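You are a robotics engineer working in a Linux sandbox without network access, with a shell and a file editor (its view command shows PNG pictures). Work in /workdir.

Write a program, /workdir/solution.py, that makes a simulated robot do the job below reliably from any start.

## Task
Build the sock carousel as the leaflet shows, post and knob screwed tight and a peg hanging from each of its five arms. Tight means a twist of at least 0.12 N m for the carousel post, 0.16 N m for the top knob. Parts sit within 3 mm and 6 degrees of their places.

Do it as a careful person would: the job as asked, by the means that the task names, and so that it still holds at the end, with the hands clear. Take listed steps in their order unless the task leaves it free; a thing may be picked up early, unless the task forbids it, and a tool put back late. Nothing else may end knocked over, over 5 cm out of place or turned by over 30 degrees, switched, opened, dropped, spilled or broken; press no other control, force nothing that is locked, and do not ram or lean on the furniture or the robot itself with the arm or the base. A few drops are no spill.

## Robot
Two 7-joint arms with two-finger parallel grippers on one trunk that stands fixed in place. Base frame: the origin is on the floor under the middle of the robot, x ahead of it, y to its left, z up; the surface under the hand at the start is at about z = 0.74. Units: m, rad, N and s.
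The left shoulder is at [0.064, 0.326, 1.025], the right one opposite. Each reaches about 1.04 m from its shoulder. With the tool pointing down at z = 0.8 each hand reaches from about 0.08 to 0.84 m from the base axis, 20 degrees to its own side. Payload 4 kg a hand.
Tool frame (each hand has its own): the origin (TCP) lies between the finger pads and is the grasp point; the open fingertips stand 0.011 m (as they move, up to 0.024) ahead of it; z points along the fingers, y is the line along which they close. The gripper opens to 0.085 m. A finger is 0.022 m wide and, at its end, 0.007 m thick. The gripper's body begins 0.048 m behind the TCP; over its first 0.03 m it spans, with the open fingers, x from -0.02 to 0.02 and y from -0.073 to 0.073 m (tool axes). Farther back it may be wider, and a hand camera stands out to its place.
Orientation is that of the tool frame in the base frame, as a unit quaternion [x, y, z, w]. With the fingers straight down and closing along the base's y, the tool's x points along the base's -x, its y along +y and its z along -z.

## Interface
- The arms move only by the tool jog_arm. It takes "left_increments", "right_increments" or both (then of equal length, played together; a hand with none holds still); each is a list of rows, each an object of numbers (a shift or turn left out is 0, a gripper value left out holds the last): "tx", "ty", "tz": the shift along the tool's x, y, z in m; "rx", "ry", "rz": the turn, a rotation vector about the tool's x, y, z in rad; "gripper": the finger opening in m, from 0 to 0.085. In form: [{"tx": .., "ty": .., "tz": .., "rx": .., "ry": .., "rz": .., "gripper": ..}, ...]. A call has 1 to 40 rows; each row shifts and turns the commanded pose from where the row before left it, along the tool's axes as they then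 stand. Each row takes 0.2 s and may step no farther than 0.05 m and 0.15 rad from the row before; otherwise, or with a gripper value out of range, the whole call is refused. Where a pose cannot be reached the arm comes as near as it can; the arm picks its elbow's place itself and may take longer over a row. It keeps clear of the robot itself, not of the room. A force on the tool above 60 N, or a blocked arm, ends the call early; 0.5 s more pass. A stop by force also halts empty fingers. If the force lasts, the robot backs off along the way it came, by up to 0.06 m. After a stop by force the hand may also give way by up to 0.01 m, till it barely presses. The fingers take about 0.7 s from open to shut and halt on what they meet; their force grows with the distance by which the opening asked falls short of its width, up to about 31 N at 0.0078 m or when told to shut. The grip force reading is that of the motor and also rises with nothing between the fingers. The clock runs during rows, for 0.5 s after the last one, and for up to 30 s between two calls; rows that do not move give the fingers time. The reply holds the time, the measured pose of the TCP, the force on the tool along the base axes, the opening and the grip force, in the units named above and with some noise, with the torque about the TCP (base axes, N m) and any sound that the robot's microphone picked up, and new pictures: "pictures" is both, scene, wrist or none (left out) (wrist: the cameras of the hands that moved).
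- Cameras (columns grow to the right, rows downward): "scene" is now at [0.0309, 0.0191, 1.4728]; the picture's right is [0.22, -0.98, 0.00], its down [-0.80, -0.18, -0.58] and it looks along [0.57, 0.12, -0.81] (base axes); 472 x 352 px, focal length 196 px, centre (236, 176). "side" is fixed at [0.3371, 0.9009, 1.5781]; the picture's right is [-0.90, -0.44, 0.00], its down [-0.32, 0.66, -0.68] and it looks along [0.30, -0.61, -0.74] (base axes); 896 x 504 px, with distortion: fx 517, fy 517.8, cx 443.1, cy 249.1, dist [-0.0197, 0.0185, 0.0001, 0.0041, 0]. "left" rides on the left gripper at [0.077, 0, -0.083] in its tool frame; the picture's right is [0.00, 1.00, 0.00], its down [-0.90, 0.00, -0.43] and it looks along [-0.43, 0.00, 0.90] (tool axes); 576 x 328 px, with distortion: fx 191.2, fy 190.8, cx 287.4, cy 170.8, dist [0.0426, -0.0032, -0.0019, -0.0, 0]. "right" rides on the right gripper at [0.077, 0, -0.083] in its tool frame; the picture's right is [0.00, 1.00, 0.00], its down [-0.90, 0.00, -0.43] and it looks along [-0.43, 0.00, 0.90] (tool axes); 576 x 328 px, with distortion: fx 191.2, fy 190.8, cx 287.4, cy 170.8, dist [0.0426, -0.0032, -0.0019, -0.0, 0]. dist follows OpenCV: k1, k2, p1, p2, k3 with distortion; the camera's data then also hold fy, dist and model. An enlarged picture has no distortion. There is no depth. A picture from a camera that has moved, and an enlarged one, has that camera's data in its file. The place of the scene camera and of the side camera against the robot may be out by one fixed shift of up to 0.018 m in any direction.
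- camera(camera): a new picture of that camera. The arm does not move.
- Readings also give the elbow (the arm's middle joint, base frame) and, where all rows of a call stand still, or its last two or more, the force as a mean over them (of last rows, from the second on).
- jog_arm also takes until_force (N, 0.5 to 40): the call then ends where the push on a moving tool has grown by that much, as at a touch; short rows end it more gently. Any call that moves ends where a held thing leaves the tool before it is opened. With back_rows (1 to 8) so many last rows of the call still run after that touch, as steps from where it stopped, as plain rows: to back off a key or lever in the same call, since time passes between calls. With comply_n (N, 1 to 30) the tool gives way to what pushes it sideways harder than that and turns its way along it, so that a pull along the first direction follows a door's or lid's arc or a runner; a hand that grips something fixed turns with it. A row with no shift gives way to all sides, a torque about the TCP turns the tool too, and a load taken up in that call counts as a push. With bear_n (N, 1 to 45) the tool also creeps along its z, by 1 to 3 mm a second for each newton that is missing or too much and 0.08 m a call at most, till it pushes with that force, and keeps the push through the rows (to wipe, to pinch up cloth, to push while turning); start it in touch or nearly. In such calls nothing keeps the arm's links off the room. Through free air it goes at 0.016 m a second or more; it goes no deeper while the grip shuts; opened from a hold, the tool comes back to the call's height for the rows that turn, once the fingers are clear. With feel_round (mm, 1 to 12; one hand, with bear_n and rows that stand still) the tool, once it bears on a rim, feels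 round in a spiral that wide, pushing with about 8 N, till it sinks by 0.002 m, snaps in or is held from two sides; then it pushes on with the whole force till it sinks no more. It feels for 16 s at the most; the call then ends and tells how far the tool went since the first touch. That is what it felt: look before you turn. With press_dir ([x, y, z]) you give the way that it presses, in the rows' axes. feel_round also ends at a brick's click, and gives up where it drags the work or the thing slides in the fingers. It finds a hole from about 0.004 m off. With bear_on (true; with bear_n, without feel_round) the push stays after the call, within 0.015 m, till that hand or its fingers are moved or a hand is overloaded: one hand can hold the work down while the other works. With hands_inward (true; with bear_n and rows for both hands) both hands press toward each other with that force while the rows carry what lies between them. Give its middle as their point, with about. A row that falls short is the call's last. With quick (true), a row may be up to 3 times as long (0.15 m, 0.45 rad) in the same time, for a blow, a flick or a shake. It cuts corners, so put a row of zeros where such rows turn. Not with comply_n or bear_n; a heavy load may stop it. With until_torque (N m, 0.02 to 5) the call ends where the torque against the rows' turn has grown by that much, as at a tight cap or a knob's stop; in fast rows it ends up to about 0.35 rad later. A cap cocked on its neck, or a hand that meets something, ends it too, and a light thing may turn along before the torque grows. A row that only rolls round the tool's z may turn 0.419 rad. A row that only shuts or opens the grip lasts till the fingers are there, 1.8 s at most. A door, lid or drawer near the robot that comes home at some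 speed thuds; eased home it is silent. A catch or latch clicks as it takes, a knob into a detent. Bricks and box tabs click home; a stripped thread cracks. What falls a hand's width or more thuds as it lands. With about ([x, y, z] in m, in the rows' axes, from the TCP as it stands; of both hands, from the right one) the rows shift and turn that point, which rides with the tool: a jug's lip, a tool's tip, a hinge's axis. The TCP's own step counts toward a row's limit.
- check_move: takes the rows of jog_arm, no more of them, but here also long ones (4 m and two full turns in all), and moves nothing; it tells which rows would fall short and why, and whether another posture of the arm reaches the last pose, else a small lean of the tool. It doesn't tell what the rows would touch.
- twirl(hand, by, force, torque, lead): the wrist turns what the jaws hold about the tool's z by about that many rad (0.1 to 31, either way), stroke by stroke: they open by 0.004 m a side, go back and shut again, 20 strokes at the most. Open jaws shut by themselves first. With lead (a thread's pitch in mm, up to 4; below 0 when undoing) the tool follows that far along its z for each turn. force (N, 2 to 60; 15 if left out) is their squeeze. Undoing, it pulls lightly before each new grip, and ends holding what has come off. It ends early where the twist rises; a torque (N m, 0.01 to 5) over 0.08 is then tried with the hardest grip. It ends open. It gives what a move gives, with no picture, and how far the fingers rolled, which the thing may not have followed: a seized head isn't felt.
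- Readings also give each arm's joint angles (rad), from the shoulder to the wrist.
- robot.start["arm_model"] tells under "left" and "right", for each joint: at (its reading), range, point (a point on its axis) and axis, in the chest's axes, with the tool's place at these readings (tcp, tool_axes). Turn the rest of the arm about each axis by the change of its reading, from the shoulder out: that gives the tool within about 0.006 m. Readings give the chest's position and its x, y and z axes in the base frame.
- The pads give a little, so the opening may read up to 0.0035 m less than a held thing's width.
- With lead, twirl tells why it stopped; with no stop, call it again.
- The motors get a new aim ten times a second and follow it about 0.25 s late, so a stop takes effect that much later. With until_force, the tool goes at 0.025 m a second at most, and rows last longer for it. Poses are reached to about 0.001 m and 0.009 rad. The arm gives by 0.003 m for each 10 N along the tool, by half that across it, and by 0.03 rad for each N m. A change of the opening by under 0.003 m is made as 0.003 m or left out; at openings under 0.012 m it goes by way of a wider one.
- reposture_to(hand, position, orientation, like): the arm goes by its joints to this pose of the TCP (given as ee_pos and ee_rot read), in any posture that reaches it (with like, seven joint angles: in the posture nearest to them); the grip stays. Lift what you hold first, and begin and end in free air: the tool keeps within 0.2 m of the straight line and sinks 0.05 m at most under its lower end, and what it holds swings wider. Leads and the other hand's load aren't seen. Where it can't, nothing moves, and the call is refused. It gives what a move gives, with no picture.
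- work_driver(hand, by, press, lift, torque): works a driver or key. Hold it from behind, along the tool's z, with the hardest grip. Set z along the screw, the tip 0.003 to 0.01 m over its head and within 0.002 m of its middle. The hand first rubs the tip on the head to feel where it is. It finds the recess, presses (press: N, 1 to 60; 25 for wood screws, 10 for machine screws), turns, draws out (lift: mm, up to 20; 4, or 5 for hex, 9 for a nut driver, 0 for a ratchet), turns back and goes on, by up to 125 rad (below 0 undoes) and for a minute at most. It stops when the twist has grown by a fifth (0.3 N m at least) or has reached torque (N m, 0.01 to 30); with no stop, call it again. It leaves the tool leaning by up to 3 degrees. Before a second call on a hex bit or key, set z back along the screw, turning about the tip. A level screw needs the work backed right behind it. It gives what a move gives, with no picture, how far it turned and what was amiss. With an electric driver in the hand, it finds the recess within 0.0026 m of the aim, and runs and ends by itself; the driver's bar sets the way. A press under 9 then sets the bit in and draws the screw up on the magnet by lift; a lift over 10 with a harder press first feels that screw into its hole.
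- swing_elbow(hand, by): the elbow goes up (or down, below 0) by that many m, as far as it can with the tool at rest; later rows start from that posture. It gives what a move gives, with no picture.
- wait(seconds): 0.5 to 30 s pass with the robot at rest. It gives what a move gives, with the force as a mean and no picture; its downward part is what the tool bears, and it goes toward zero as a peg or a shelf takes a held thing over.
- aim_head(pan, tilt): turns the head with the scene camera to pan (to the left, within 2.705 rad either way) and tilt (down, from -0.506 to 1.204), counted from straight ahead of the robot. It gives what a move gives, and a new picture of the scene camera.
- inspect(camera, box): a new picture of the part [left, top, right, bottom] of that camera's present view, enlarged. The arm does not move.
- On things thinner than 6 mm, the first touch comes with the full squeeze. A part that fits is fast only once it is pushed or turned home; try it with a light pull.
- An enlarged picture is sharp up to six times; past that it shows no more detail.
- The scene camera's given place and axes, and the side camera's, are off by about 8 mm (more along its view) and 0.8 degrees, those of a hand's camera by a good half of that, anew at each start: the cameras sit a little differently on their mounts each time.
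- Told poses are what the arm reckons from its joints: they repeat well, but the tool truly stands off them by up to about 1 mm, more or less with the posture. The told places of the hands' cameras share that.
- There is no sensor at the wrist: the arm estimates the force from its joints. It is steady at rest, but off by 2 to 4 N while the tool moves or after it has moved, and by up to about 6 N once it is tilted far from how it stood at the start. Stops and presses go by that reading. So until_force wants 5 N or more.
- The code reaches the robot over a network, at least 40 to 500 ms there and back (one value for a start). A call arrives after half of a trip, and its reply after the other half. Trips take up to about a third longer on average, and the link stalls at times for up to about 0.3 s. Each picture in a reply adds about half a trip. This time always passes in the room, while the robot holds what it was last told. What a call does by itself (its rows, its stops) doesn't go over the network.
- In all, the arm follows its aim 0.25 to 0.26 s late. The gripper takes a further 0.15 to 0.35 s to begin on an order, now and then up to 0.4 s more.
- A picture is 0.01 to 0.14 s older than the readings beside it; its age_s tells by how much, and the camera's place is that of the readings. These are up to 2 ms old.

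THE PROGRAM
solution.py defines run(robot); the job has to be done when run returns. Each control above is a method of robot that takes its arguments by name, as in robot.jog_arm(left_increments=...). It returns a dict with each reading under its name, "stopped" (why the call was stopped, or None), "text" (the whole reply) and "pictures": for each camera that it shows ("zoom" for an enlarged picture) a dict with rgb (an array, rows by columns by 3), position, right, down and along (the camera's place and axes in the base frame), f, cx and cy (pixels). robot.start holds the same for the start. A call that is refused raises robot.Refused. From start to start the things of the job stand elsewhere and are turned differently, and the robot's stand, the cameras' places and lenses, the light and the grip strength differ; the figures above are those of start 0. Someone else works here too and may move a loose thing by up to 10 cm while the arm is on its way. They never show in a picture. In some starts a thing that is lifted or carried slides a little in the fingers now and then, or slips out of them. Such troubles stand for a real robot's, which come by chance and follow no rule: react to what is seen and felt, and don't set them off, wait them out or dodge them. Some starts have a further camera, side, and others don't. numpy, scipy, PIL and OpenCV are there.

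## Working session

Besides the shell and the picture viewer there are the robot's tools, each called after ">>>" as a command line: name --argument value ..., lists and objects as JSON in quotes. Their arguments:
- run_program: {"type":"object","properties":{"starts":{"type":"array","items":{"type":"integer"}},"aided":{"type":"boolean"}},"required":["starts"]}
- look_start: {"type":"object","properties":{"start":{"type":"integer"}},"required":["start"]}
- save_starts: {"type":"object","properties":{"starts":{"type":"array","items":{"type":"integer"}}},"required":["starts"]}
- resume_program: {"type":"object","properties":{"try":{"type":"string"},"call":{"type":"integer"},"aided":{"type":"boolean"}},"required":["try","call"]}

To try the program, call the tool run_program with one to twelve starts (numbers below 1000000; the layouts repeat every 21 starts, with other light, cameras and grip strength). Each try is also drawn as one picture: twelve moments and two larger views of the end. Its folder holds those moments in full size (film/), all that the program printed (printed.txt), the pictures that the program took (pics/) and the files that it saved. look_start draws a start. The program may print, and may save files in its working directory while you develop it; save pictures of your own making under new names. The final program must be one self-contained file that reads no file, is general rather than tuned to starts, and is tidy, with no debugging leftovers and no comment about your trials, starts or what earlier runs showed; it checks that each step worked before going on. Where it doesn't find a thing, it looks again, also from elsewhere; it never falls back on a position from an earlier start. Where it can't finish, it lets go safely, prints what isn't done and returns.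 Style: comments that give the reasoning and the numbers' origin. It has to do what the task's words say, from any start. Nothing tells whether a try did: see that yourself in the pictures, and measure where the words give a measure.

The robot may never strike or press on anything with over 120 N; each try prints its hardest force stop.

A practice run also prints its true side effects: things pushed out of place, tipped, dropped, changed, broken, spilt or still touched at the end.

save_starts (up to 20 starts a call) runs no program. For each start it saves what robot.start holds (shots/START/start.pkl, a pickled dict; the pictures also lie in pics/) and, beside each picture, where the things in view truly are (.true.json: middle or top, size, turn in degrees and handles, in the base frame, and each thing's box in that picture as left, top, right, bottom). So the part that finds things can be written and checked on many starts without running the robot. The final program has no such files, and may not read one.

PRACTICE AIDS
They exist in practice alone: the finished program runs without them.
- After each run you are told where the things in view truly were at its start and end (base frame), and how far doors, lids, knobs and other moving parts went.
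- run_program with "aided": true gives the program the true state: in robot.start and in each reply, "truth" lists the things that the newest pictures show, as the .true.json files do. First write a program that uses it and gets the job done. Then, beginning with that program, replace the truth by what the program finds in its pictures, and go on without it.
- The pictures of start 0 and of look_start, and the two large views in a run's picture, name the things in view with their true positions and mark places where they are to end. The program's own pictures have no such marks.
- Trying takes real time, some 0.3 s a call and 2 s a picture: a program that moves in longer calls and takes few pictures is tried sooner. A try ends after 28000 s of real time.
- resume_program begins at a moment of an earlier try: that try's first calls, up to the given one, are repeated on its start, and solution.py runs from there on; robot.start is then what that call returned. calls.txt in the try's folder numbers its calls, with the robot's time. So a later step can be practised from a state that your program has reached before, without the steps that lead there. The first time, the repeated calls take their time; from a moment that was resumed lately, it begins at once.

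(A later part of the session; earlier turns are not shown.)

```bash
cd /workdir && cat src/30_vision.py
```

```text
# ---------------------------------------------------------------- seeing
# Things are first found by matching their silhouettes in a plan view, then measured by sliding the
# edges of their models onto the edges in the picture.

CELL = 2 * MM  # pixel size of the plan view
PLAN_HEIGHT = TABLE + 0.012  # about the middle of a lying part
PLAN_CORNER, PLAN_SIZE = np.array([0.2, -0.66]), (430, 700)  # the table within the robot's reach


def ramp(value, zero, one):
    return np.clip((value - zero) / (one - zero), 0, 1).astype(np.float32)


def disc_kernel(radius):
    return cv2.getStructuringElement(cv2.MORPH_ELLIPSE, (2 * radius + 1, 2 * radius + 1))


def grown(mask, pixels):
    return cv2.dilate(mask, disc_kernel(pixels))


def sample(image, uv):
    return cv2.remap(image, uv.astype(np.float32), None, cv2.INTER_LINEAR, borderMode=cv2.BORDER_REPLICATE)


def edge_field(image, full):
    """Edge strength (1 from a gradient of `full` on) as a vector at twice the edge's angle.

    Doubling the angle makes dark-to-light and light-to-dark edges alike, and the product of two
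    such fields rewards parallel edges while clutter cancels out.
    """
    g = np.atleast_3d(cv2.Scharr(image, cv2.CV_32F, 1, 0) + 1j * cv2.Scharr(image, cv2.CV_32F, 0, 1)) / 32
    doubled = (g * g).mean(axis=2)
    strength = np.sqrt(np.abs(doubled)) + 1e-9
    doubled *= np.minimum(strength / full, 1) / strength ** 2
    return np.dstack([doubled.real, doubled.imag]).astype(np.float32)


class Camera:
    """A pinhole camera; size is rows by columns."""

    def __init__(self, pose, f, centre, size):
        self.pose, self.f, self.centre, self.size = pose, f, np.array(centre, float), size

    def project(self, points):
        local = self.pose.inv()(points)
        return self.f * local[..., :2] / np.maximum(local[..., 2:], 1e-3) + self.centre

    def on_plane(self, uv, z):
        ray = np.concatenate([(uv - self.centre) / self.f, np.ones_like(uv[..., :1])], axis=-1) @ self.pose.R.T
        return self.pose.p + ray * (z - self.pose.p[2]) / np.minimum(ray[..., 2:], -1e-3)

    def pixel(self, point):
        """The size of a pixel at that point."""
        return max(self.pose.inv()(point)[2], 0.02) / self.f

    def shows(self, uv, border=3):
        return ((uv >= border) & (uv < np.array(self.size[::-1]) - border)).all(axis=-1)

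    def cropped(self, low, high):
        return Camera(self.pose, self.f, self.centre - low, tuple(np.subtract(high, low)[::-1]))

    def silhouette(self, solids, holes, pose):
        """What these solids cover in the picture. With holes None, their bores count as covered too."""
        def filled(*outlines):
            image = np.zeros(np.multiply(self.size, 2), np.uint8)
            for points in outlines:
                uv = np.clip(2 * self.project(pose(points)) + 0.5, -1e5, 1e5)
                cv2.fillConvexPoly(image, cv2.convexHull(np.round(uv * 8).astype(np.int32)), 1, shift=3)
            return image

        bored = [s for s in solids if holes is not None and getattr(s, "bore", 0)]
        image = filled(*[s.hull for s in solids if s not in bored])
        for s in bored:
            through = [filled(circle_marks(centre, s.bore)[0]) for centre, _ in s.rims]
            image |= filled(s.hull) & ~(through[0] & through[1])
        if holes:
            eye = pose.inv()(self.pose.p)
            image &= ~filled(*[points for points, facing in holes if (eye - points[0]) @ facing > 0])
        return cv2.resize(image.astype(np.float32), self.size[::-1], interpolation=cv2.INTER_AREA)


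class View:
    """An enlarged, and so undistorted, picture of a hand's camera."""

    def __init__(self, picture, hand):
        self.hand, self.f, self.centre = hand, picture["f"], (picture["cx"], picture["cy"])
        # The picture's axes are given more finely than the tool's quaternion.
        self.tool = Pose(hand.pose.p, picture_pose(picture).R @ hand.mount.R.T)
        self.front = gripper_shapes(round(hand.opening / MM))[0]
        # In logarithms a colour cast or a change of exposure is a mere offset.
        self.log = cv2.GaussianBlur(np.log(picture["rgb"].astype(np.float32) + 15), (0, 0), 0.7)

    @property
    def camera(self):
        return Camera(self.tool @ self.hand.lens, self.f, self.centre, self.log.shape[:2])

    def edges(self, shape, pose, hiders=()):
        """The model's edge points and directions (in its own frame) that this picture can show."""
        camera = self.camera
        P, T = shape.contours(pose.inv()(camera.pose.p))
        seen = camera.shows(camera.project(pose(P)))
        for other, where in [(self.front, self.tool)] + [(t.shape, t.pose) for t in hiders]:
            if seen.any():
                margin = 0.3 * MM if other is self.front else -0.3 * MM
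                seen[seen] = ~other.hides((where.inv() @ pose)(P[seen]), where.inv()(camera.pose.p), margin)
        return P[seen], T[seen]

    def hidden(self, thing, behind):
        """Whether a good part of a thing lies behind another."""
        back = behind.pose.inv()
        return behind.shape.hides(back(thing.skin), back(self.camera.pose.p), 0).mean() > 0.3

    def seek_edges(self, P, T, reach):
        """For world points on model edges: pixels, edge normals, pixels to the picture's edge, its strength."""
        camera = self.camera
        uv = camera.project(P)
        along = unit(camera.project(P + 1e-4 * T) - uv)
        normal = along[:, ::-1] * [1, -1]
        t = np.arange(-reach - 2, reach + 2.01, 0.5)
        profile = np.mean([sample(self.log, (uv + k * along)[:, None] + t[:, None] * normal[:, None])
                           for k in (-2, -1, 0, 1, 2)], axis=0)
        g = np.linalg.norm(ndimage.gaussian_filter1d(profile, 1.4, axis=1, order=1), axis=2) * 2
        peak = (g[:, 1:-1] >= g[:, 2:]) & (g[:, 1:-1] >= g[:, :-2]) & (np.abs(t[1:-1]) <= reach)
        # A near edge is preferred to a strong one.
        merit = peak * np.sqrt(g[:, 1:-1]) * np.exp(-0.5 * (t[1:-1] / (0.6 * reach)) ** 2)
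        i, k = np.arange(len(uv)), merit.argmax(axis=1) + 1
        a, b, c = g[i, k - 1], g[i, k], g[i, k + 1]
        offset = t[k] + 0.5 * np.clip(0.5 * (a - c) / np.minimum(a - 2 * b + c, -1e-9), -0.5, 0.5)
        return uv, normal, offset, ramp(b, 0.012, 0.04) * peak.any(axis=1)


def picture_pose(picture):
    axes = np.column_stack([picture["right"], picture["down"], picture["along"]])
    return Pose(picture["position"], Rotation.from_matrix(axes).as_matrix())


Fit = namedtuple("Fit", "pose support count")


def fit(views, shape, pose, spread, axes=np.eye(3), reach=3 * MM, hiders=()):
    """Moves a model until its edges lie on those of the pictures.

    spread is how far it may be off: shifts in mm and turns in degrees, along and about `axes`.
    support is the share of its edge points that ended on an edge, count their number.
    """
    sigma = np.maximum(np.r_[np.multiply(spread[:3], MM), np.radians(spread[3:])], 1e-6)
    guess, x, support = pose, np.zeros(6), np.zeros(0)
    for step, share in enumerate((1, 0.7, 0.45, 0.3, 0.15, 0, 0)):
        if step in (0, 3):
            edges = [view.edges(shape, pose, hiders) for view in views]
        rows, misses, weights, scales, near = [], [], [], [], []
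        for view, (P, T) in zip(views, edges):
            if len(P) < 5:
                continue
            camera, P, pivot = view.camera, pose(P), pose(shape.middle)
            pixel = camera.pixel(P.mean(axis=0))
            pixels = max(share * reach / pixel, 2.5)
            uv, normal, offset, strength = view.seek_edges(P, T @ pose.R.T, pixels)
            moves = [a + 0 * P for a in axes.T] + [np.cross(a, P - pivot) for a in axes.T]
            rows.append(np.column_stack([((camera.project(P + 1e-5 * m) - uv) * normal).sum(axis=1) / 1e-5
                                         for m in moves]) * pixel)
            misses.append(offset * pixel)
            weights.append(strength)
            scales.append(np.full(len(P), max(pixels / 3.5, 0.7) * pixel))
            near.append(strength * (np.abs(offset) < max(1.2, 0.35 * MM / pixel)))
        if not rows:
            return Fit(guess, 0.0, 0)
        J, miss, weight, scale, support = map(np.concatenate, (rows, misses, weights, scales, near))
        dx = np.zeros(6)
        for _ in range(6):
            # Neighbouring points err together, so each counts as if it were four times as uncertain.
            w = weight / (1 + ((miss - J @ dx) / scale) ** 2) ** 2 / (4 * np.maximum(scale, 0.15 * MM)) ** 2
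            dx = np.linalg.solve(J.T @ (J * w[:, None]) + np.diag(sigma ** -2), J.T @ (w * miss) - x / sigma ** 2)
        x += dx
        pose = guess.turned(turn(axes @ x[3:]), guess(shape.middle)).shifted(axes @ x[:3])
    return Fit(pose, float(support.mean()), len(support))


def search(view, shape, pose, spread, axes=np.eye(3), hiders=()):
    """Like fit, for a model that may be far off: tries poses in ever narrower clouds first."""
    camera, random = view.camera, np.random.default_rng(0)
    P, T = view.edges(shape, pose, hiders)
    if len(P) < 12:
        return Fit(pose, 0.0, 0)
    every = max(1, len(P) // 120)
    P, T, pivot = pose(P[::every]), T[::every] @ pose.R.T, pose(shape.middle)
    pixel = camera.pixel(P.mean(axis=0))
    field = edge_field(view.log, 0.04)
    span = np.r_[np.multiply(spread[:3], MM), np.radians(spread[3:])]
    best, tries = np.zeros((1, 6)), 720 if max(spread) < 7 else 3600
    for share, blur in ((1, 1.2 * MM), (0.25, 0.6 * MM), (0.08, 0.3 * MM)):
        x = np.vstack([best, np.repeat(best, tries // len(best), axis=0)
                       + share * span * random.uniform(-1, 1, (tries, 6))])
        R = turn(x[:, 3:] @ axes.T).transpose(0, 2, 1)
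        points = (P - pivot) @ R + pivot + (x[:, :3] @ axes.T)[:, None]
        uv = camera.project(points)
        a, b = np.moveaxis(unit(camera.project(points + 1e-4 * T @ R) - uv), -1, 0)
        seen = sample(cv2.GaussianBlur(field, (0, 0), max(blur / pixel, 0.7)), uv)
        score = ((seen[..., 0] * (b * b - a * a) - seen[..., 1] * 2 * a * b) * camera.shows(uv)).mean(axis=1)
        best = x[np.argsort(-score)[:24]]
    pose = pose.turned(turn(axes @ best[0, 3:]), pivot).shifted(axes @ best[0, :3])
    return fit([view], shape, pose, spread, axes, 1 * MM, hiders)


class Plan:
    """A view redrawn as from straight above, with a map for each colour."""

    def __init__(self, view, hiders=()):
        self.view, eye = view, view.camera
        # The picture's columns run along the base's y and its rows along x.
        above = Pose(eye.pose.p, [[0, 1, 0], [1, 0, 0], [0, 0, -1]])
        self.camera = Camera(above, (above.p[2] - PLAN_HEIGHT) / CELL, (above.p[:2] - PLAN_CORNER)[::-1] / CELL,
                             PLAN_SIZE)
        grid = np.dstack(np.meshgrid(np.arange(PLAN_SIZE[1]), np.arange(PLAN_SIZE[0]))).astype(float)
        uv = eye.project(self.camera.on_plane(grid, PLAN_HEIGHT))
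        self.pixel = eye.pixel(eye.on_plane(np.array(eye.size[::-1]) / 2, PLAN_HEIGHT))
        self.log = sample(cv2.GaussianBlur(view.log, (0, 0), max(0.3 * CELL / self.pixel, 0.3)), uv)
        self.seen = eye.shows(uv, 1) * (1 - sample(grown(eye.silhouette(view.front.solids, None, view.tool), 4), uv))
        self.seen = self.seen.astype(np.float32)
        for thing in hiders:
            self.hide(thing)

        # Against the grey table, which fills most of any picture, log(R/G) is about 0.55 for the orange
        # plastic, 0.23 for the wood and -0.8 for the teal; log(B/G) is -0.55, -0.37 and 0.
        table = np.median(self.log[self.seen > 0.5], axis=0) if self.seen.max() > 0.5 else np.zeros(3)
        tint = self.log - table.astype(np.float32)
        red, blue, self.light = tint[..., 0] - tint[..., 1], tint[..., 2] - tint[..., 1], tint.mean(axis=2)
        self.grey = ramp(np.hypot(red, blue), 0.2, 0.12)
        orange = ramp(red + 0.5 * blue, 0.09, 0.17)
        teal = ramp(red, -0.16, -0.3)
        # The hub's sockets are teal too, but far darker than its top.
        teal *= ramp(self.light - grown(np.where(teal > 0.5, self.light, -9), 6), -0.7, -0.4)
        # White is what stands out from the bare table around it.
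        bare = self.grey * self.seen * (self.light > -0.55) + np.float32(1e-6)
        filled = cv2.blur(self.light * bare, (31, 31)) / cv2.blur(bare, (31, 31))
        filled = np.where(bare > 0.5, self.light, filled)
        level = cv2.medianBlur(np.uint8(np.clip(filled * 100 + 128, 0, 255)), 31) / np.float32(100) - 1.28
        white = ramp(self.light - level, 0.06, 0.22) * self.grey
        # Bare metal is as grey as the table but for a highlight, which may lie off its middle.
        self.maps = {"orange": orange, "teal": teal, "white": white, "metal": grown(white, 3),
                     "wood": ramp(blue, -0.1, -0.2) * (1 - orange) * ramp(red, 0.02, 0.08),
                     "dark": ramp(self.light, -0.15, -0.35) * self.grey}
        self.covered = grown(np.maximum(np.maximum(orange, teal), white), 1)

    def open_to(self, colour):
        """Where a thing of that colour would show: parts may lie on the wood and hide it."""
        return self.seen * (1 - self.covered) if colour == "wood" else self.seen

    def hide(self, thing):
        self.seen *= 1 - grown(self.camera.silhouette(thing.shape.solids, None, thing.pose), 2)

    def window(self, thing):
        """A small window round a thing: its top left corner, the silhouette, the coloured part, and a ring outside."""
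        uv = self.camera.project(thing.pose(thing.shape.hull))
        low, high = np.floor(uv.min(axis=0)).astype(int) - 9, np.ceil(uv.max(axis=0)).astype(int) + 9
        camera = self.camera.cropped(low, high)
        whole = camera.silhouette(thing.shape.solids, thing.shape.holes, thing.pose)
        if thing.kind is POST:
            return low, whole, camera.silhouette([HIGHLIGHT], (), thing.pose), grown(whole, 8) - grown(whole, 4)
        inside = whole
        if thing.kind is ARM:
            # Only its upper face is brighter than the table: where it overlaps itself, raised.
            inside = np.minimum(whole, camera.silhouette(thing.shape.solids, (), thing.pose.shifted(10 * MM * UP)))
        return low, whole, inside, grown(whole, 3) - grown(whole, 1)

    @staticmethod
    def patch(image, low, size):
        return cv2.warpAffine(image, np.array([[1.0, 0, -low[0]], [0, 1, -low[1]]]), size[::-1])

    def agreement(self, thing):
        """The share of a thing that is in view, how much of that has its colour, and how much around it."""
        low, whole, inside, around = self.window(thing)
        seen, usable, colour = [self.patch(image, low, whole.shape) for image in (
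            self.seen, self.open_to(thing.kind.colour), self.maps[thing.kind.colour])]

        def share(region):
            return (region * usable * colour).sum() / ((region * usable).sum() + 1e-6)

        in_view, coloured = (inside * seen).sum() / inside.sum(), share(inside)
        if thing.kind is ARM:
            # A bright streak is no arm without the ring.
            ring_only = self.camera.cropped(low, low + whole.shape[::-1]).silhouette(ARM.shape.solids[1:2], (), thing.pose)
            coloured = np.sqrt(coloured * share(inside * ring_only))
        return in_view, coloured, share(around)

    def matches(self, kind, rest, low, high, yaws, scorer):
        """For each heading, the best score and place of a silhouette whose middle lies in that box."""
        spot = self.camera.on_plane((low + high) / 2, PLAN_HEIGHT)
        for yaw in yaws:
            thing = Thing.lying(kind, rest, spot, yaw)
            corner, *templates = self.window(thing)
            size = tuple(np.add(templates[0].shape, (high - low)[::-1]))

            def correlate(image, template, corner=corner - (high - low) // 2, size=size):
                return cv2.matchTemplate(self.patch(image, corner, size), template, cv2.TM_CCORR)

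            scores = scorer(correlate, *templates)
            shift = (np.array(np.unravel_index(scores.argmax(), scores.shape)) - ((high - low) // 2)[::-1]) * CELL
            # What stands higher than the plan's plane moves less than its image there.
            shift *= (self.camera.pose.p[2] - thing.middle[2]) / (self.camera.pose.p[2] - PLAN_HEIGHT)
            yield scores.max(), Thing.lying(kind, rest, spot[:2] + shift, yaw)

    def best_match(self, *arguments):
        return max(self.matches(*arguments), key=lambda match: match[0])

    def rematch(self, thing, yaws, scorer):
        """A silhouette changes with its place in the picture, so a match from a wide box is made again."""
        middle = self.camera.project(thing.middle).astype(int)
        return self.best_match(thing.kind, thing.rest, middle - 12, middle + 12, yaws, scorer)

    def find_coloured(self, colour, choices):
        """Explains the patches of one colour one after the other; yields the plausible readings of each."""
        left = self.maps[colour] * self.open_to(colour)
        vote = (2 * self.maps[colour] - 1) * self.open_to(colour)

        def scorer(correlate, whole, inside, around):
            return correlate(vote, inside) - 0.5 * correlate(left, around)

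        areas = [self.window(Thing.lying(kind, rest, self.camera.pose.p, 0))[1].sum() for kind, rest in choices]
        patches = grown(np.uint8(left > 0.5), 7 if colour == "wood" else 2)
        count, labels, boxes, _ = cv2.connectedComponentsWithStats(patches)
        for label in range(1, count):
            low, high = boxes[label, :2], boxes[label, :2] + boxes[label, 2:4]
            # A patch far larger than the things themselves is the wooden floor.
            while 0.45 * min(areas) < left[labels == label].sum() < 6 * max(areas):
                readings = [self.best_match(kind, rest, low, high, kind.headings(rest), scorer) for kind, rest in choices]
                best, thing = max(readings, key=lambda match: match[0])
                if best < 0.2 * min(areas):
                    break
                yield [t for gain, t in readings if gain > 0.6 * best and np.linalg.norm(t.middle - thing.middle) < 0.03]
                spent = grown(self.camera.silhouette(thing.shape.solids, thing.shape.holes, thing.pose), 1)
                left *= 1 - spent
                vote -= spent * np.maximum(vote, 0)

    def extent(self):
        rows, columns = np.nonzero(self.seen > 0.5)
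        return np.array([columns.min(), rows.min()]), np.array([columns.max(), rows.max()])

    def find_grey(self, kind, rest, count):
        """The likeliest places of a thing without a colour of its own, by its outline and its brightness."""
        field = edge_field(self.log, 0.05) * (1 - grown(1 - self.seen * self.grey, 2))[..., None]
        vote = self.maps[kind.colour] * self.seen

        def scorer(correlate, whole, inside, around):
            outline = edge_field(cv2.GaussianBlur(whole, (0, 0), 0.7), 0.4)
            return (correlate(field, outline) / np.abs(outline).sum()
                    + correlate(vote, inside / inside.sum() - around / around.sum()))

        yaws, found = kind.headings(rest), []
        matches = sorted(zip(self.matches(kind, rest, *self.extent(), yaws, scorer), yaws), key=lambda m: -m[0][0])
        for (score, thing), yaw in matches:
            if len(found) < count and score > 0.6 and all(
                    np.linalg.norm(thing.pose.p - other.pose.p) > 0.04 for other in found):
                found.append(self.rematch(thing, yaw + np.radians([-2, 0, 2]), scorer)[1])
        return found

    def find_leaflet(self):
        """The leaflet's lower hem: a long strip that is brighter than the table before and beside it."""
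        def slopes(image):
            return np.dstack([cv2.Scharr(image, cv2.CV_32F, dx, 1 - dx) / 32 for dx in (0, 1)])

        field = np.clip(slopes(self.light), -0.15, 0.15) * (1 - grown(1 - self.seen, 2))[..., None]

        def scorer(correlate, whole, inside, around):
            rim = slopes(cv2.GaussianBlur(whole, (0, 0), 1.5))
            # The strip's top edge is no edge of the leaflet.
            rim[..., 0] = np.maximum(rim[..., 0], 0)
            return correlate(field, rim)

        # It is set up to face the robot.
        yaws = np.radians(np.arange(-45, 46, 3))
        score, hem = self.rematch(self.best_match(HEM, "upright", *self.extent(), yaws, scorer)[1], yaws, scorer)
        return Thing(LEAFLET, hem.pose, "upright", score)


def fit_lens(mount, sightings, guess):
    """The camera's place on the tool, from where one point was seen (camera frame) at several tool poses.

    Also gives that point, and by how much each sighting misses it across the line of sight.
    """
    # The mount is off by some millimetres and half a degree; the point's height over the table is known.
    sigma = np.array([6 * MM] * 3 + [0.006] * 3 + [30 * MM, 30 * MM, 0.7 * MM])

    def solution(x):
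        lens, point = mount @ Pose(x[:3], turn(x[3:6])), guess + x[6:]
        errors = np.array([least_turn(seen, UP) @ ((tool @ lens).inv()(point) - seen) for tool, seen in sightings])
        return lens, point, errors

    def residuals(x):
        # Across the line of sight the arm's own error counts most; along it, the error of the apparent size.
        return np.r_[(solution(x * sigma)[2] / [0.3 * MM, 0.3 * MM, 2 * MM]).ravel(), x]

    x = least_squares(residuals, np.zeros(9)).x
    lens, point, errors = solution(least_squares(residuals, x, loss="cauchy", f_scale=2).x * sigma)
    return lens, point, np.linalg.norm(errors[:, :2], axis=1)
```

```bash
cd /workdir && cat src/40_world.py src/50_arms.py
```

```text
# ---------------------------------------------------------------- what is where

FIXTURES = (RACK, HOLDER, RAILS)
COLOURS = ("wood", "teal", "orange", "white", "metal")
USUAL_RESTS = {POST: ["lying"], PEG: ["lying", "on edge"], ARM: ["upright", "on rails"]}


class World:
    """The leaflet's stand, the loose things on the table, and the carousel as far as it is built."""

    def __init__(self):
        self.stand, self.loose, self.built = [], [], []
        self.tumbled = set()  # kinds of which one was dropped, and may now lie any way up

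    def things(self, without=()):
        return [t for t in self.stand + self.loose + self.built if t not in without]

    def obstacles(self, without=()):
        return np.vstack([np.zeros((0, 3))] + [t.skin for t in self.things(without)])

    def lying(self, kind):
        return [t for t in self.loose if t.kind is kind]

    def mounted(self, kind):
        return [t for t in self.built if t.kind is kind]

    def forget(self, thing):
        self.loose = [t for t in self.loose if t is not thing]

    def find_leaflet(self, views):
        """The leaflet is the one tall obstacle, and its print must not be taken for parts."""
        found = []
        for view in views:
            hem = Plan(view).find_leaflet()
            seen = fit([view], hem.shape, hem.pose, (10, 10, 1, 0.1, 0.5, 4), reach=8 * MM)
            found.append((hem.score * seen.support, seen.pose))
        score, pose = max(found, key=lambda f: f[0])
        if score > 7:
            # It stands like a tent, so there is a second panel behind the ridge.
            self.stand = [Thing(LEAFLET, pose), Thing(LEAFLET, pose.turned(about_z(np.pi), pose([0, 0, 0.34])))]

    def find_foot(self, views):
        found = [self.measure(view, plan, thing) for view in views for plan in [Plan(view, self.stand)]
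                 for thing in plan.find_grey(FOOT, "upright", 1)]
        return max((t for t in found if t.score > 0.25), key=lambda t: t.score, default=None)

    def measure(self, view, plan, thing):
        """Fits a thing that rests on something, and scores how well the picture bears it out."""
        hiders = [t for t in self.stand + self.built + self.loose
                  if t.kind is not thing.kind and t.kind.colour in ("dark", "metal", "wood")
                  and np.linalg.norm(t.middle - thing.middle) < 0.25 and not self.same(t, thing)]
        # An arm may lie across another part, at another height and tilt than on the table.
        give = 2.0 if thing.kind is ARM else 0.5
        seen = search(view, thing.shape, thing.pose, (6, 6, give, give, give, 4), hiders=hiders)
        thing = Thing(thing.kind, seen.pose, thing.rest)
        in_view, inside, around = plan.agreement(thing)
        # An arm covers two thirds of the post's highlight, so that much counts for nothing.
        coloured = ramp(inside - 0.5 * around, 0.55, 0.95) if thing.kind is POST else inside - around
        thing.score = float(in_view * coloured * (0.5 + 0.5 * seen.support))
        # Two things cannot be in one place, nor can one float; of two equal sightings the closer one counts.
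        gap = min([t.distance(thing.skin).min() for t in hiders], default=1.0)
        if gap < -4 * MM or thing.rest == "on rails" and gap > 4 * MM:
            thing.score *= 0.8
        thing.score -= 0.05 * plan.pixel / MM
        return thing

    @staticmethod
    def same(one, other):
        """Whether two sightings must be of one and the same thing."""
        if one.kind is other.kind and one.kind not in (ARM, PEG):
            return True
        # One picture tells little of a thing's height, so they are compared at the same one.
        level = (one.middle - other.middle)[2] * UP
        shared = (one.distance(other.skin + level) < 4 * MM).mean() + (other.distance(one.skin - level) < 4 * MM).mean()
        return shared > 0.55 and (one.kind.colour == other.kind.colour or {one.kind, other.kind} == {ARM, POST})

    def note(self, thing):
        rivals = [t for t in self.loose if self.same(t, thing)]
        if thing.score > 0.3 and all(thing.score > t.score for t in rivals):
            self.loose = [t for t in self.loose if t not in rivals] + [thing]

    def rests(self, kind):
        if kind in self.tumbled:
            return [rest for rest in kind.rests if rest != "in the rack"]
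        return USUAL_RESTS.get(kind, ["upright"])

    def recheck(self, view, plan):
        """Follows the known things in a new picture, and forgets those that have plainly gone."""
        for thing in list(self.loose):
            in_view, coloured, _ = plan.agreement(thing)
            if in_view < 0.6 or thing.rest == "in the rack" or any(view.hidden(thing, t) for t in self.lying(RACK)):
                continue
            again = self.measure(view, plan, thing)
            if again.score > 0.6 * thing.score:
                thing.pose, thing.score = again.pose, again.score
            elif coloured < 0.2 and thing.kind is not POST:
                self.loose.remove(thing)
            else:
                # Any fair sighting may now take its place.
                thing.score = 0.3

    def observe(self, view, colours=COLOURS, recheck=True):
        """Brings the loose things up to date with one picture."""
        plan = Plan(view, self.stand + self.built)
        if plan.seen.sum() < 500:
            return
        if recheck:
            self.recheck(view, plan)
        for colour in colours:
            kinds = [k for k in FIXTURES + (HUB, DISC, KNOB, PEG, ARM, POST)
                     if k.colour == colour and (k in (ARM, PEG) or not self.mounted(k))]
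            if colour == "orange":
                self.find_in_rack(view, plan)
            if kinds and colour != "metal":
                for readings in plan.find_coloured(colour, [(k, rest) for k in kinds for rest in self.rests(k)]):
                    self.note(max((self.measure(view, plan, t) for t in readings), key=lambda t: t.score))
            elif kinds:
                for thing in self.lying(ARM) + self.lying(RACK):
                    if thing.score > 0.6:
                        plan.hide(thing)
                for thing in plan.find_grey(POST, "lying", 3):
                    self.note(self.measure(view, plan, thing))

    def take_stock(self, views, colours=COLOURS):
        """Finds everything in the views of a survey: first what hides or resembles other things."""
        if not self.stand:
            self.find_leaflet(views[2::3])
        if not self.built:
            self.built = [foot for foot in [self.find_foot(views)] if foot]
        for some in (colours[:1], colours[1:]):
            for view in views:
                self.observe(view, some, recheck=False)

    def find_in_rack(self, view, plan):
        """A peg in the rack shows little more than its head, so each hole is looked at by itself."""
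        for rack in self.lying(RACK):
            for hole in rack.pose(RACK_HOLES):
                head = Thing(PEG_HEAD, Pose(hole))
                in_view, inside, around = plan.agreement(head)
                if in_view > 0.5 and inside > 0.75:
                    head = self.measure(view, plan, head)
                    self.note(Thing(PEG, head.pose, "in the rack", head.score))
                    plan.hide(Thing(PEG, head.pose))


# ---------------------------------------------------------------- the arms

class Trouble(Exception):
    """A step went wrong; the message says how."""


# The joints' ranges, less a margin, and clear of the stretched shoulder, elbow and wrist (at 0).
JOINTS_LOW = np.array([-2.9, 0.15, -2.9, 0.27, -2.9, 0.3, -2.85])
JOINTS_HIGH = np.array([2.9, 2.0, 2.9, 2.42, 2.9, 1.95, 2.85])
SWIVELS = (0.3, 0.65, 0.0)  # how far the elbow leans outward from upright, in order of preference


def tool_facing(yaw, tilt=0.0, toward=0.0):
    """Fingers down and the camera on the side of `yaw`; then the fingers tilted out toward a heading."""
    return turn(tilt * np.array([np.sin(toward), -np.cos(toward), 0])) @ about_z(yaw) @ OVER


def backed(pose, distance):
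    return pose.shifted(-distance * pose.R[:, 2])


class Chain:
    """The joints of one arm."""

    def __init__(self, model, chest):
        self.points, self.axes = chest(model["point"]), unit(model["axis"]) @ chest.R.T
        self.tool = chest @ Pose(model["tcp"], Rotation.from_matrix(np.transpose(model["tool_axes"])).as_matrix())
        self.readings = np.array(model["at"])
        # With all joints at zero the arm points straight up, and rolls and bends alternate.
        tool, points, axes = self.forward(np.zeros(7))
        self.shoulder, self.straight = np.r_[points[0, :2], points[1, 2]], tool.R
        self.lengths = np.diff([*points[1::2, 2], tool.p[2]])
        self.signs, self.side = np.sign(axes[:, 1] + axes[:, 2]), np.sign(self.shoulder[1])

    def forward(self, joints):
        """The tool's pose, and a point on and the direction of each joint's axis."""
        frame, points, axes = Pose(), [], []
        for point, axis, R in zip(self.points, self.axes, turn((joints - self.readings)[:, None] * self.axes)):
            points.append(frame(point))
            axes.append(frame.R @ axis)
            frame = frame @ Pose(point - R @ point, R)
        return frame @ self.tool, np.array(points), np.array(axes)

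    def postures(self, p, R, swivel):
        """Joint angles for many tool poses at once, and how awkward each is (infinite if out of reach)."""
        upper, fore, last = self.lengths
        wrist = p - last * R[..., 2]
        span = np.linalg.norm(wrist - self.shoulder, axis=-1, keepdims=True)
        line = (wrist - self.shoulder) / span
        up = unit(UP - line[..., 2:] * line)
        along = (span ** 2 + upper ** 2 - fore ** 2) / (2 * span)
        elbow = self.shoulder + along * line + np.sqrt(np.maximum(upper ** 2 - along ** 2, 0)) * (
            np.cos(swivel) * up + np.sin(swivel) * self.side * np.cross(up, line))
        frame, angles = np.eye(3), []
        for link in (elbow - self.shoulder, wrist - elbow, R[..., 2]):
            x, y, z = np.moveaxis((unit(link)[..., None, :] @ frame)[..., 0, :], -1, 0)
            roll, bend = np.arctan2(y, x), np.arccos(np.clip(z, -1, 1))
            angles += [roll, bend]
            frame = frame @ Rotation.from_euler("ZY", np.c_[roll.ravel(), bend.ravel()]).as_matrix().reshape(R.shape)
        left = frame.swapaxes(-1, -2) @ R @ self.straight.T
        joints = np.stack(angles + [np.arctan2(left[..., 1, 0], left[..., 0, 0])], axis=-1) * self.signs
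        margin = np.minimum(joints - JOINTS_LOW, JOINTS_HIGH - joints)
        # The room is only known to be free over the table, and the other arm waits on its own side.
        inside = ((np.maximum(np.abs(elbow[..., 1]), np.abs(wrist[..., 1])) < np.maximum(0.56, np.abs(p[..., 1]) + 0.12))
                  & (np.minimum(self.side * wrist[..., 1], self.side * p[..., 1]) > -0.27))
        cost = 4 * (np.maximum(0.35 - margin, 0) ** 2).sum(axis=-1)
        return joints, np.where(inside & (margin.min(axis=-1) > 0), cost, np.inf)

    def ease(self, p, R):
        """For runs of poses (last axis but one): the cost of the best swivel that keeps them in one sweep, and it."""
        costs = []
        for rank, swivel in enumerate(SWIVELS):
            joints, cost = self.postures(p, R, swivel)
            smooth = np.ptp(joints, axis=-2).max(axis=-1) < 1.2
            costs.append(np.where(smooth, cost.max(axis=-1) + 0.08 * rank, np.inf))
        return np.min(costs, axis=0), np.take(SWIVELS, np.argmin(costs, axis=0))

    def solve(self, *poses):
        """The joints for the first of these poses, such that the others can follow; None if they cannot."""
        p, R = np.array([pose.p for pose in poses]), np.array([pose.R for pose in poses])
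        cost, swivel = self.ease(p, R)
        if np.isinf(cost):
            return None
        joints = self.postures(p, R, swivel)[0][0]
        # The real links are set off sideways by 25 mm in all, which a few damped Newton steps take up.
        for _ in range(5):
            tool, points, axes = self.forward(joints)
            J = np.vstack([np.cross(axes, tool.p - points).T, 0.3 * axes.T])
            miss = np.r_[p[0] - tool.p, 0.3 * Rotation.from_matrix(R[0] @ tool.R.T).as_rotvec()]
            joints = joints + J.T @ np.linalg.solve(J @ J.T + 1e-4 * np.eye(6), miss)
        return joints


class Hand:
    """One arm with its gripper and its camera."""

    def __init__(self, robot, name):
        self.robot, self.name, start = robot, name, robot.start
        self.chain = Chain(start["arm_model"][name], Pose(start["chest position"], np.transpose(start["chest axes"])))
        self.read(start)
        picture = start["pictures"][name]
        self.intrinsics = np.array([[picture["f"], 0, picture["cx"]],
                                    [0, picture.get("fy", picture["f"]), picture["cy"]], [0, 0, 1]])
        self.distortion = np.array(picture.get("dist", np.zeros(5)), float)
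        self.frame_size = np.array(picture["rgb"].shape[1::-1])
        # The camera's place on the tool as told, and as it turns out to be.
        self.mount = self.lens = self.pose.inv() @ picture_pose(picture)
        self.home = Pose([0.44, 0.42 * self.chain.side, 1.12], tool_facing(0))
        self.load, self.load_width = None, 0.0  # the thing in the fingers, with its pose in the tool frame

    def read(self, reply):
        self.pose = Pose(reply[f"{self.name}_ee_pos"], Rotation.from_quat(reply[f"{self.name}_ee_rot"]).as_matrix())
        self.joints, self.opening = np.array(reply[f"{self.name}_joint angles"]), reply[f"{self.name}_width"]
        self.force = np.array(reply[f"{self.name}_wrist_force"])
        return reply

    @property
    def held(self):
        """The thing in the fingers, where it is now."""
        return self.load and Thing(self.load.kind, self.pose @ self.load.pose)

    def grips(self, width):
        # The pads give, so the opening may read up to 3.5 mm less than a thing's width.
        return -3.5 * MM < self.opening - width < 2 * MM

    def check_load(self):
        if not self.grips(self.load_width):
            raise Trouble(f"the {self.load.kind.name} has slipped")

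    def play(self, rows, **options):
        for first in range(0, len(rows), 40):
            reply = self.read(self.robot.jog_arm(**{f"{self.name}_increments": rows[first:first + 40]}, **options))
            if reply["stopped"]:
                break
        return reply

    def jog(self, *poses, step=0.02, **options):
        """Goes along straight lines, `step` a row, and then stands still for a row."""
        rows, last = [], self.pose
        for pose in poses:
            distance, angle = last.gap(pose)
            count = int(max(distance / step, angle / 0.1)) + 1
            marks = [last.toward(pose, k / count) for k in range(count + 1)]
            for one, next_one in zip(marks, marks[1:]):
                row = one.inv() @ next_one
                rows.append(dict(zip(("tx", "ty", "tz", "rx", "ry", "rz"),
                                     np.r_[row.p, Rotation.from_matrix(row.R).as_rotvec()].tolist())))
            last = pose
        return self.play(rows + [{"tz": 0.0}], **options)

    def repose(self, pose, joints=None):
        """Goes by the joints, which ends more exactly than a jog."""
        try:
            reply = self.read(self.robot.reposture_to(
                hand=self.name, position=pose.p.tolist(), orientation=Rotation.from_matrix(pose.R).as_quat().tolist(),
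                like=(self.joints if joints is None else joints).tolist()))
        except self.robot.Refused as refusal:
            raise Trouble(f"the {self.name} arm cannot get there: {refusal}") from None
        if self.pose.gap(pose)[0] > 5 * MM:
            raise Trouble(f"the {self.name} arm stopped on its way: {reply['stopped']}")

    def set_fingers(self, opening):
        self.play([{"gripper": float(np.clip(opening, 0, 0.085))}])

    def zoom(self, box):
        return View(self.robot.inspect(camera=self.name, box=[int(b) for b in box])["pictures"]["zoom"], self)

    def photo(self, point, radius):
        """An enlarged picture of what lies round a point; beyond six times it would show no more."""
        local = (self.pose @ self.lens).inv()(point)
        uv = cv2.projectPoints(local[None], np.zeros(3), np.zeros(3), self.intrinsics, self.distortion)[0].ravel()
        half = np.clip(radius * self.intrinsics[0, 0] / max(local[2], 0.02), self.frame_size[1] / 12, 150)
        uv = np.clip(uv, half, self.frame_size - half)
        return self.zoom(np.round(np.r_[uv - half, uv + half]))
```

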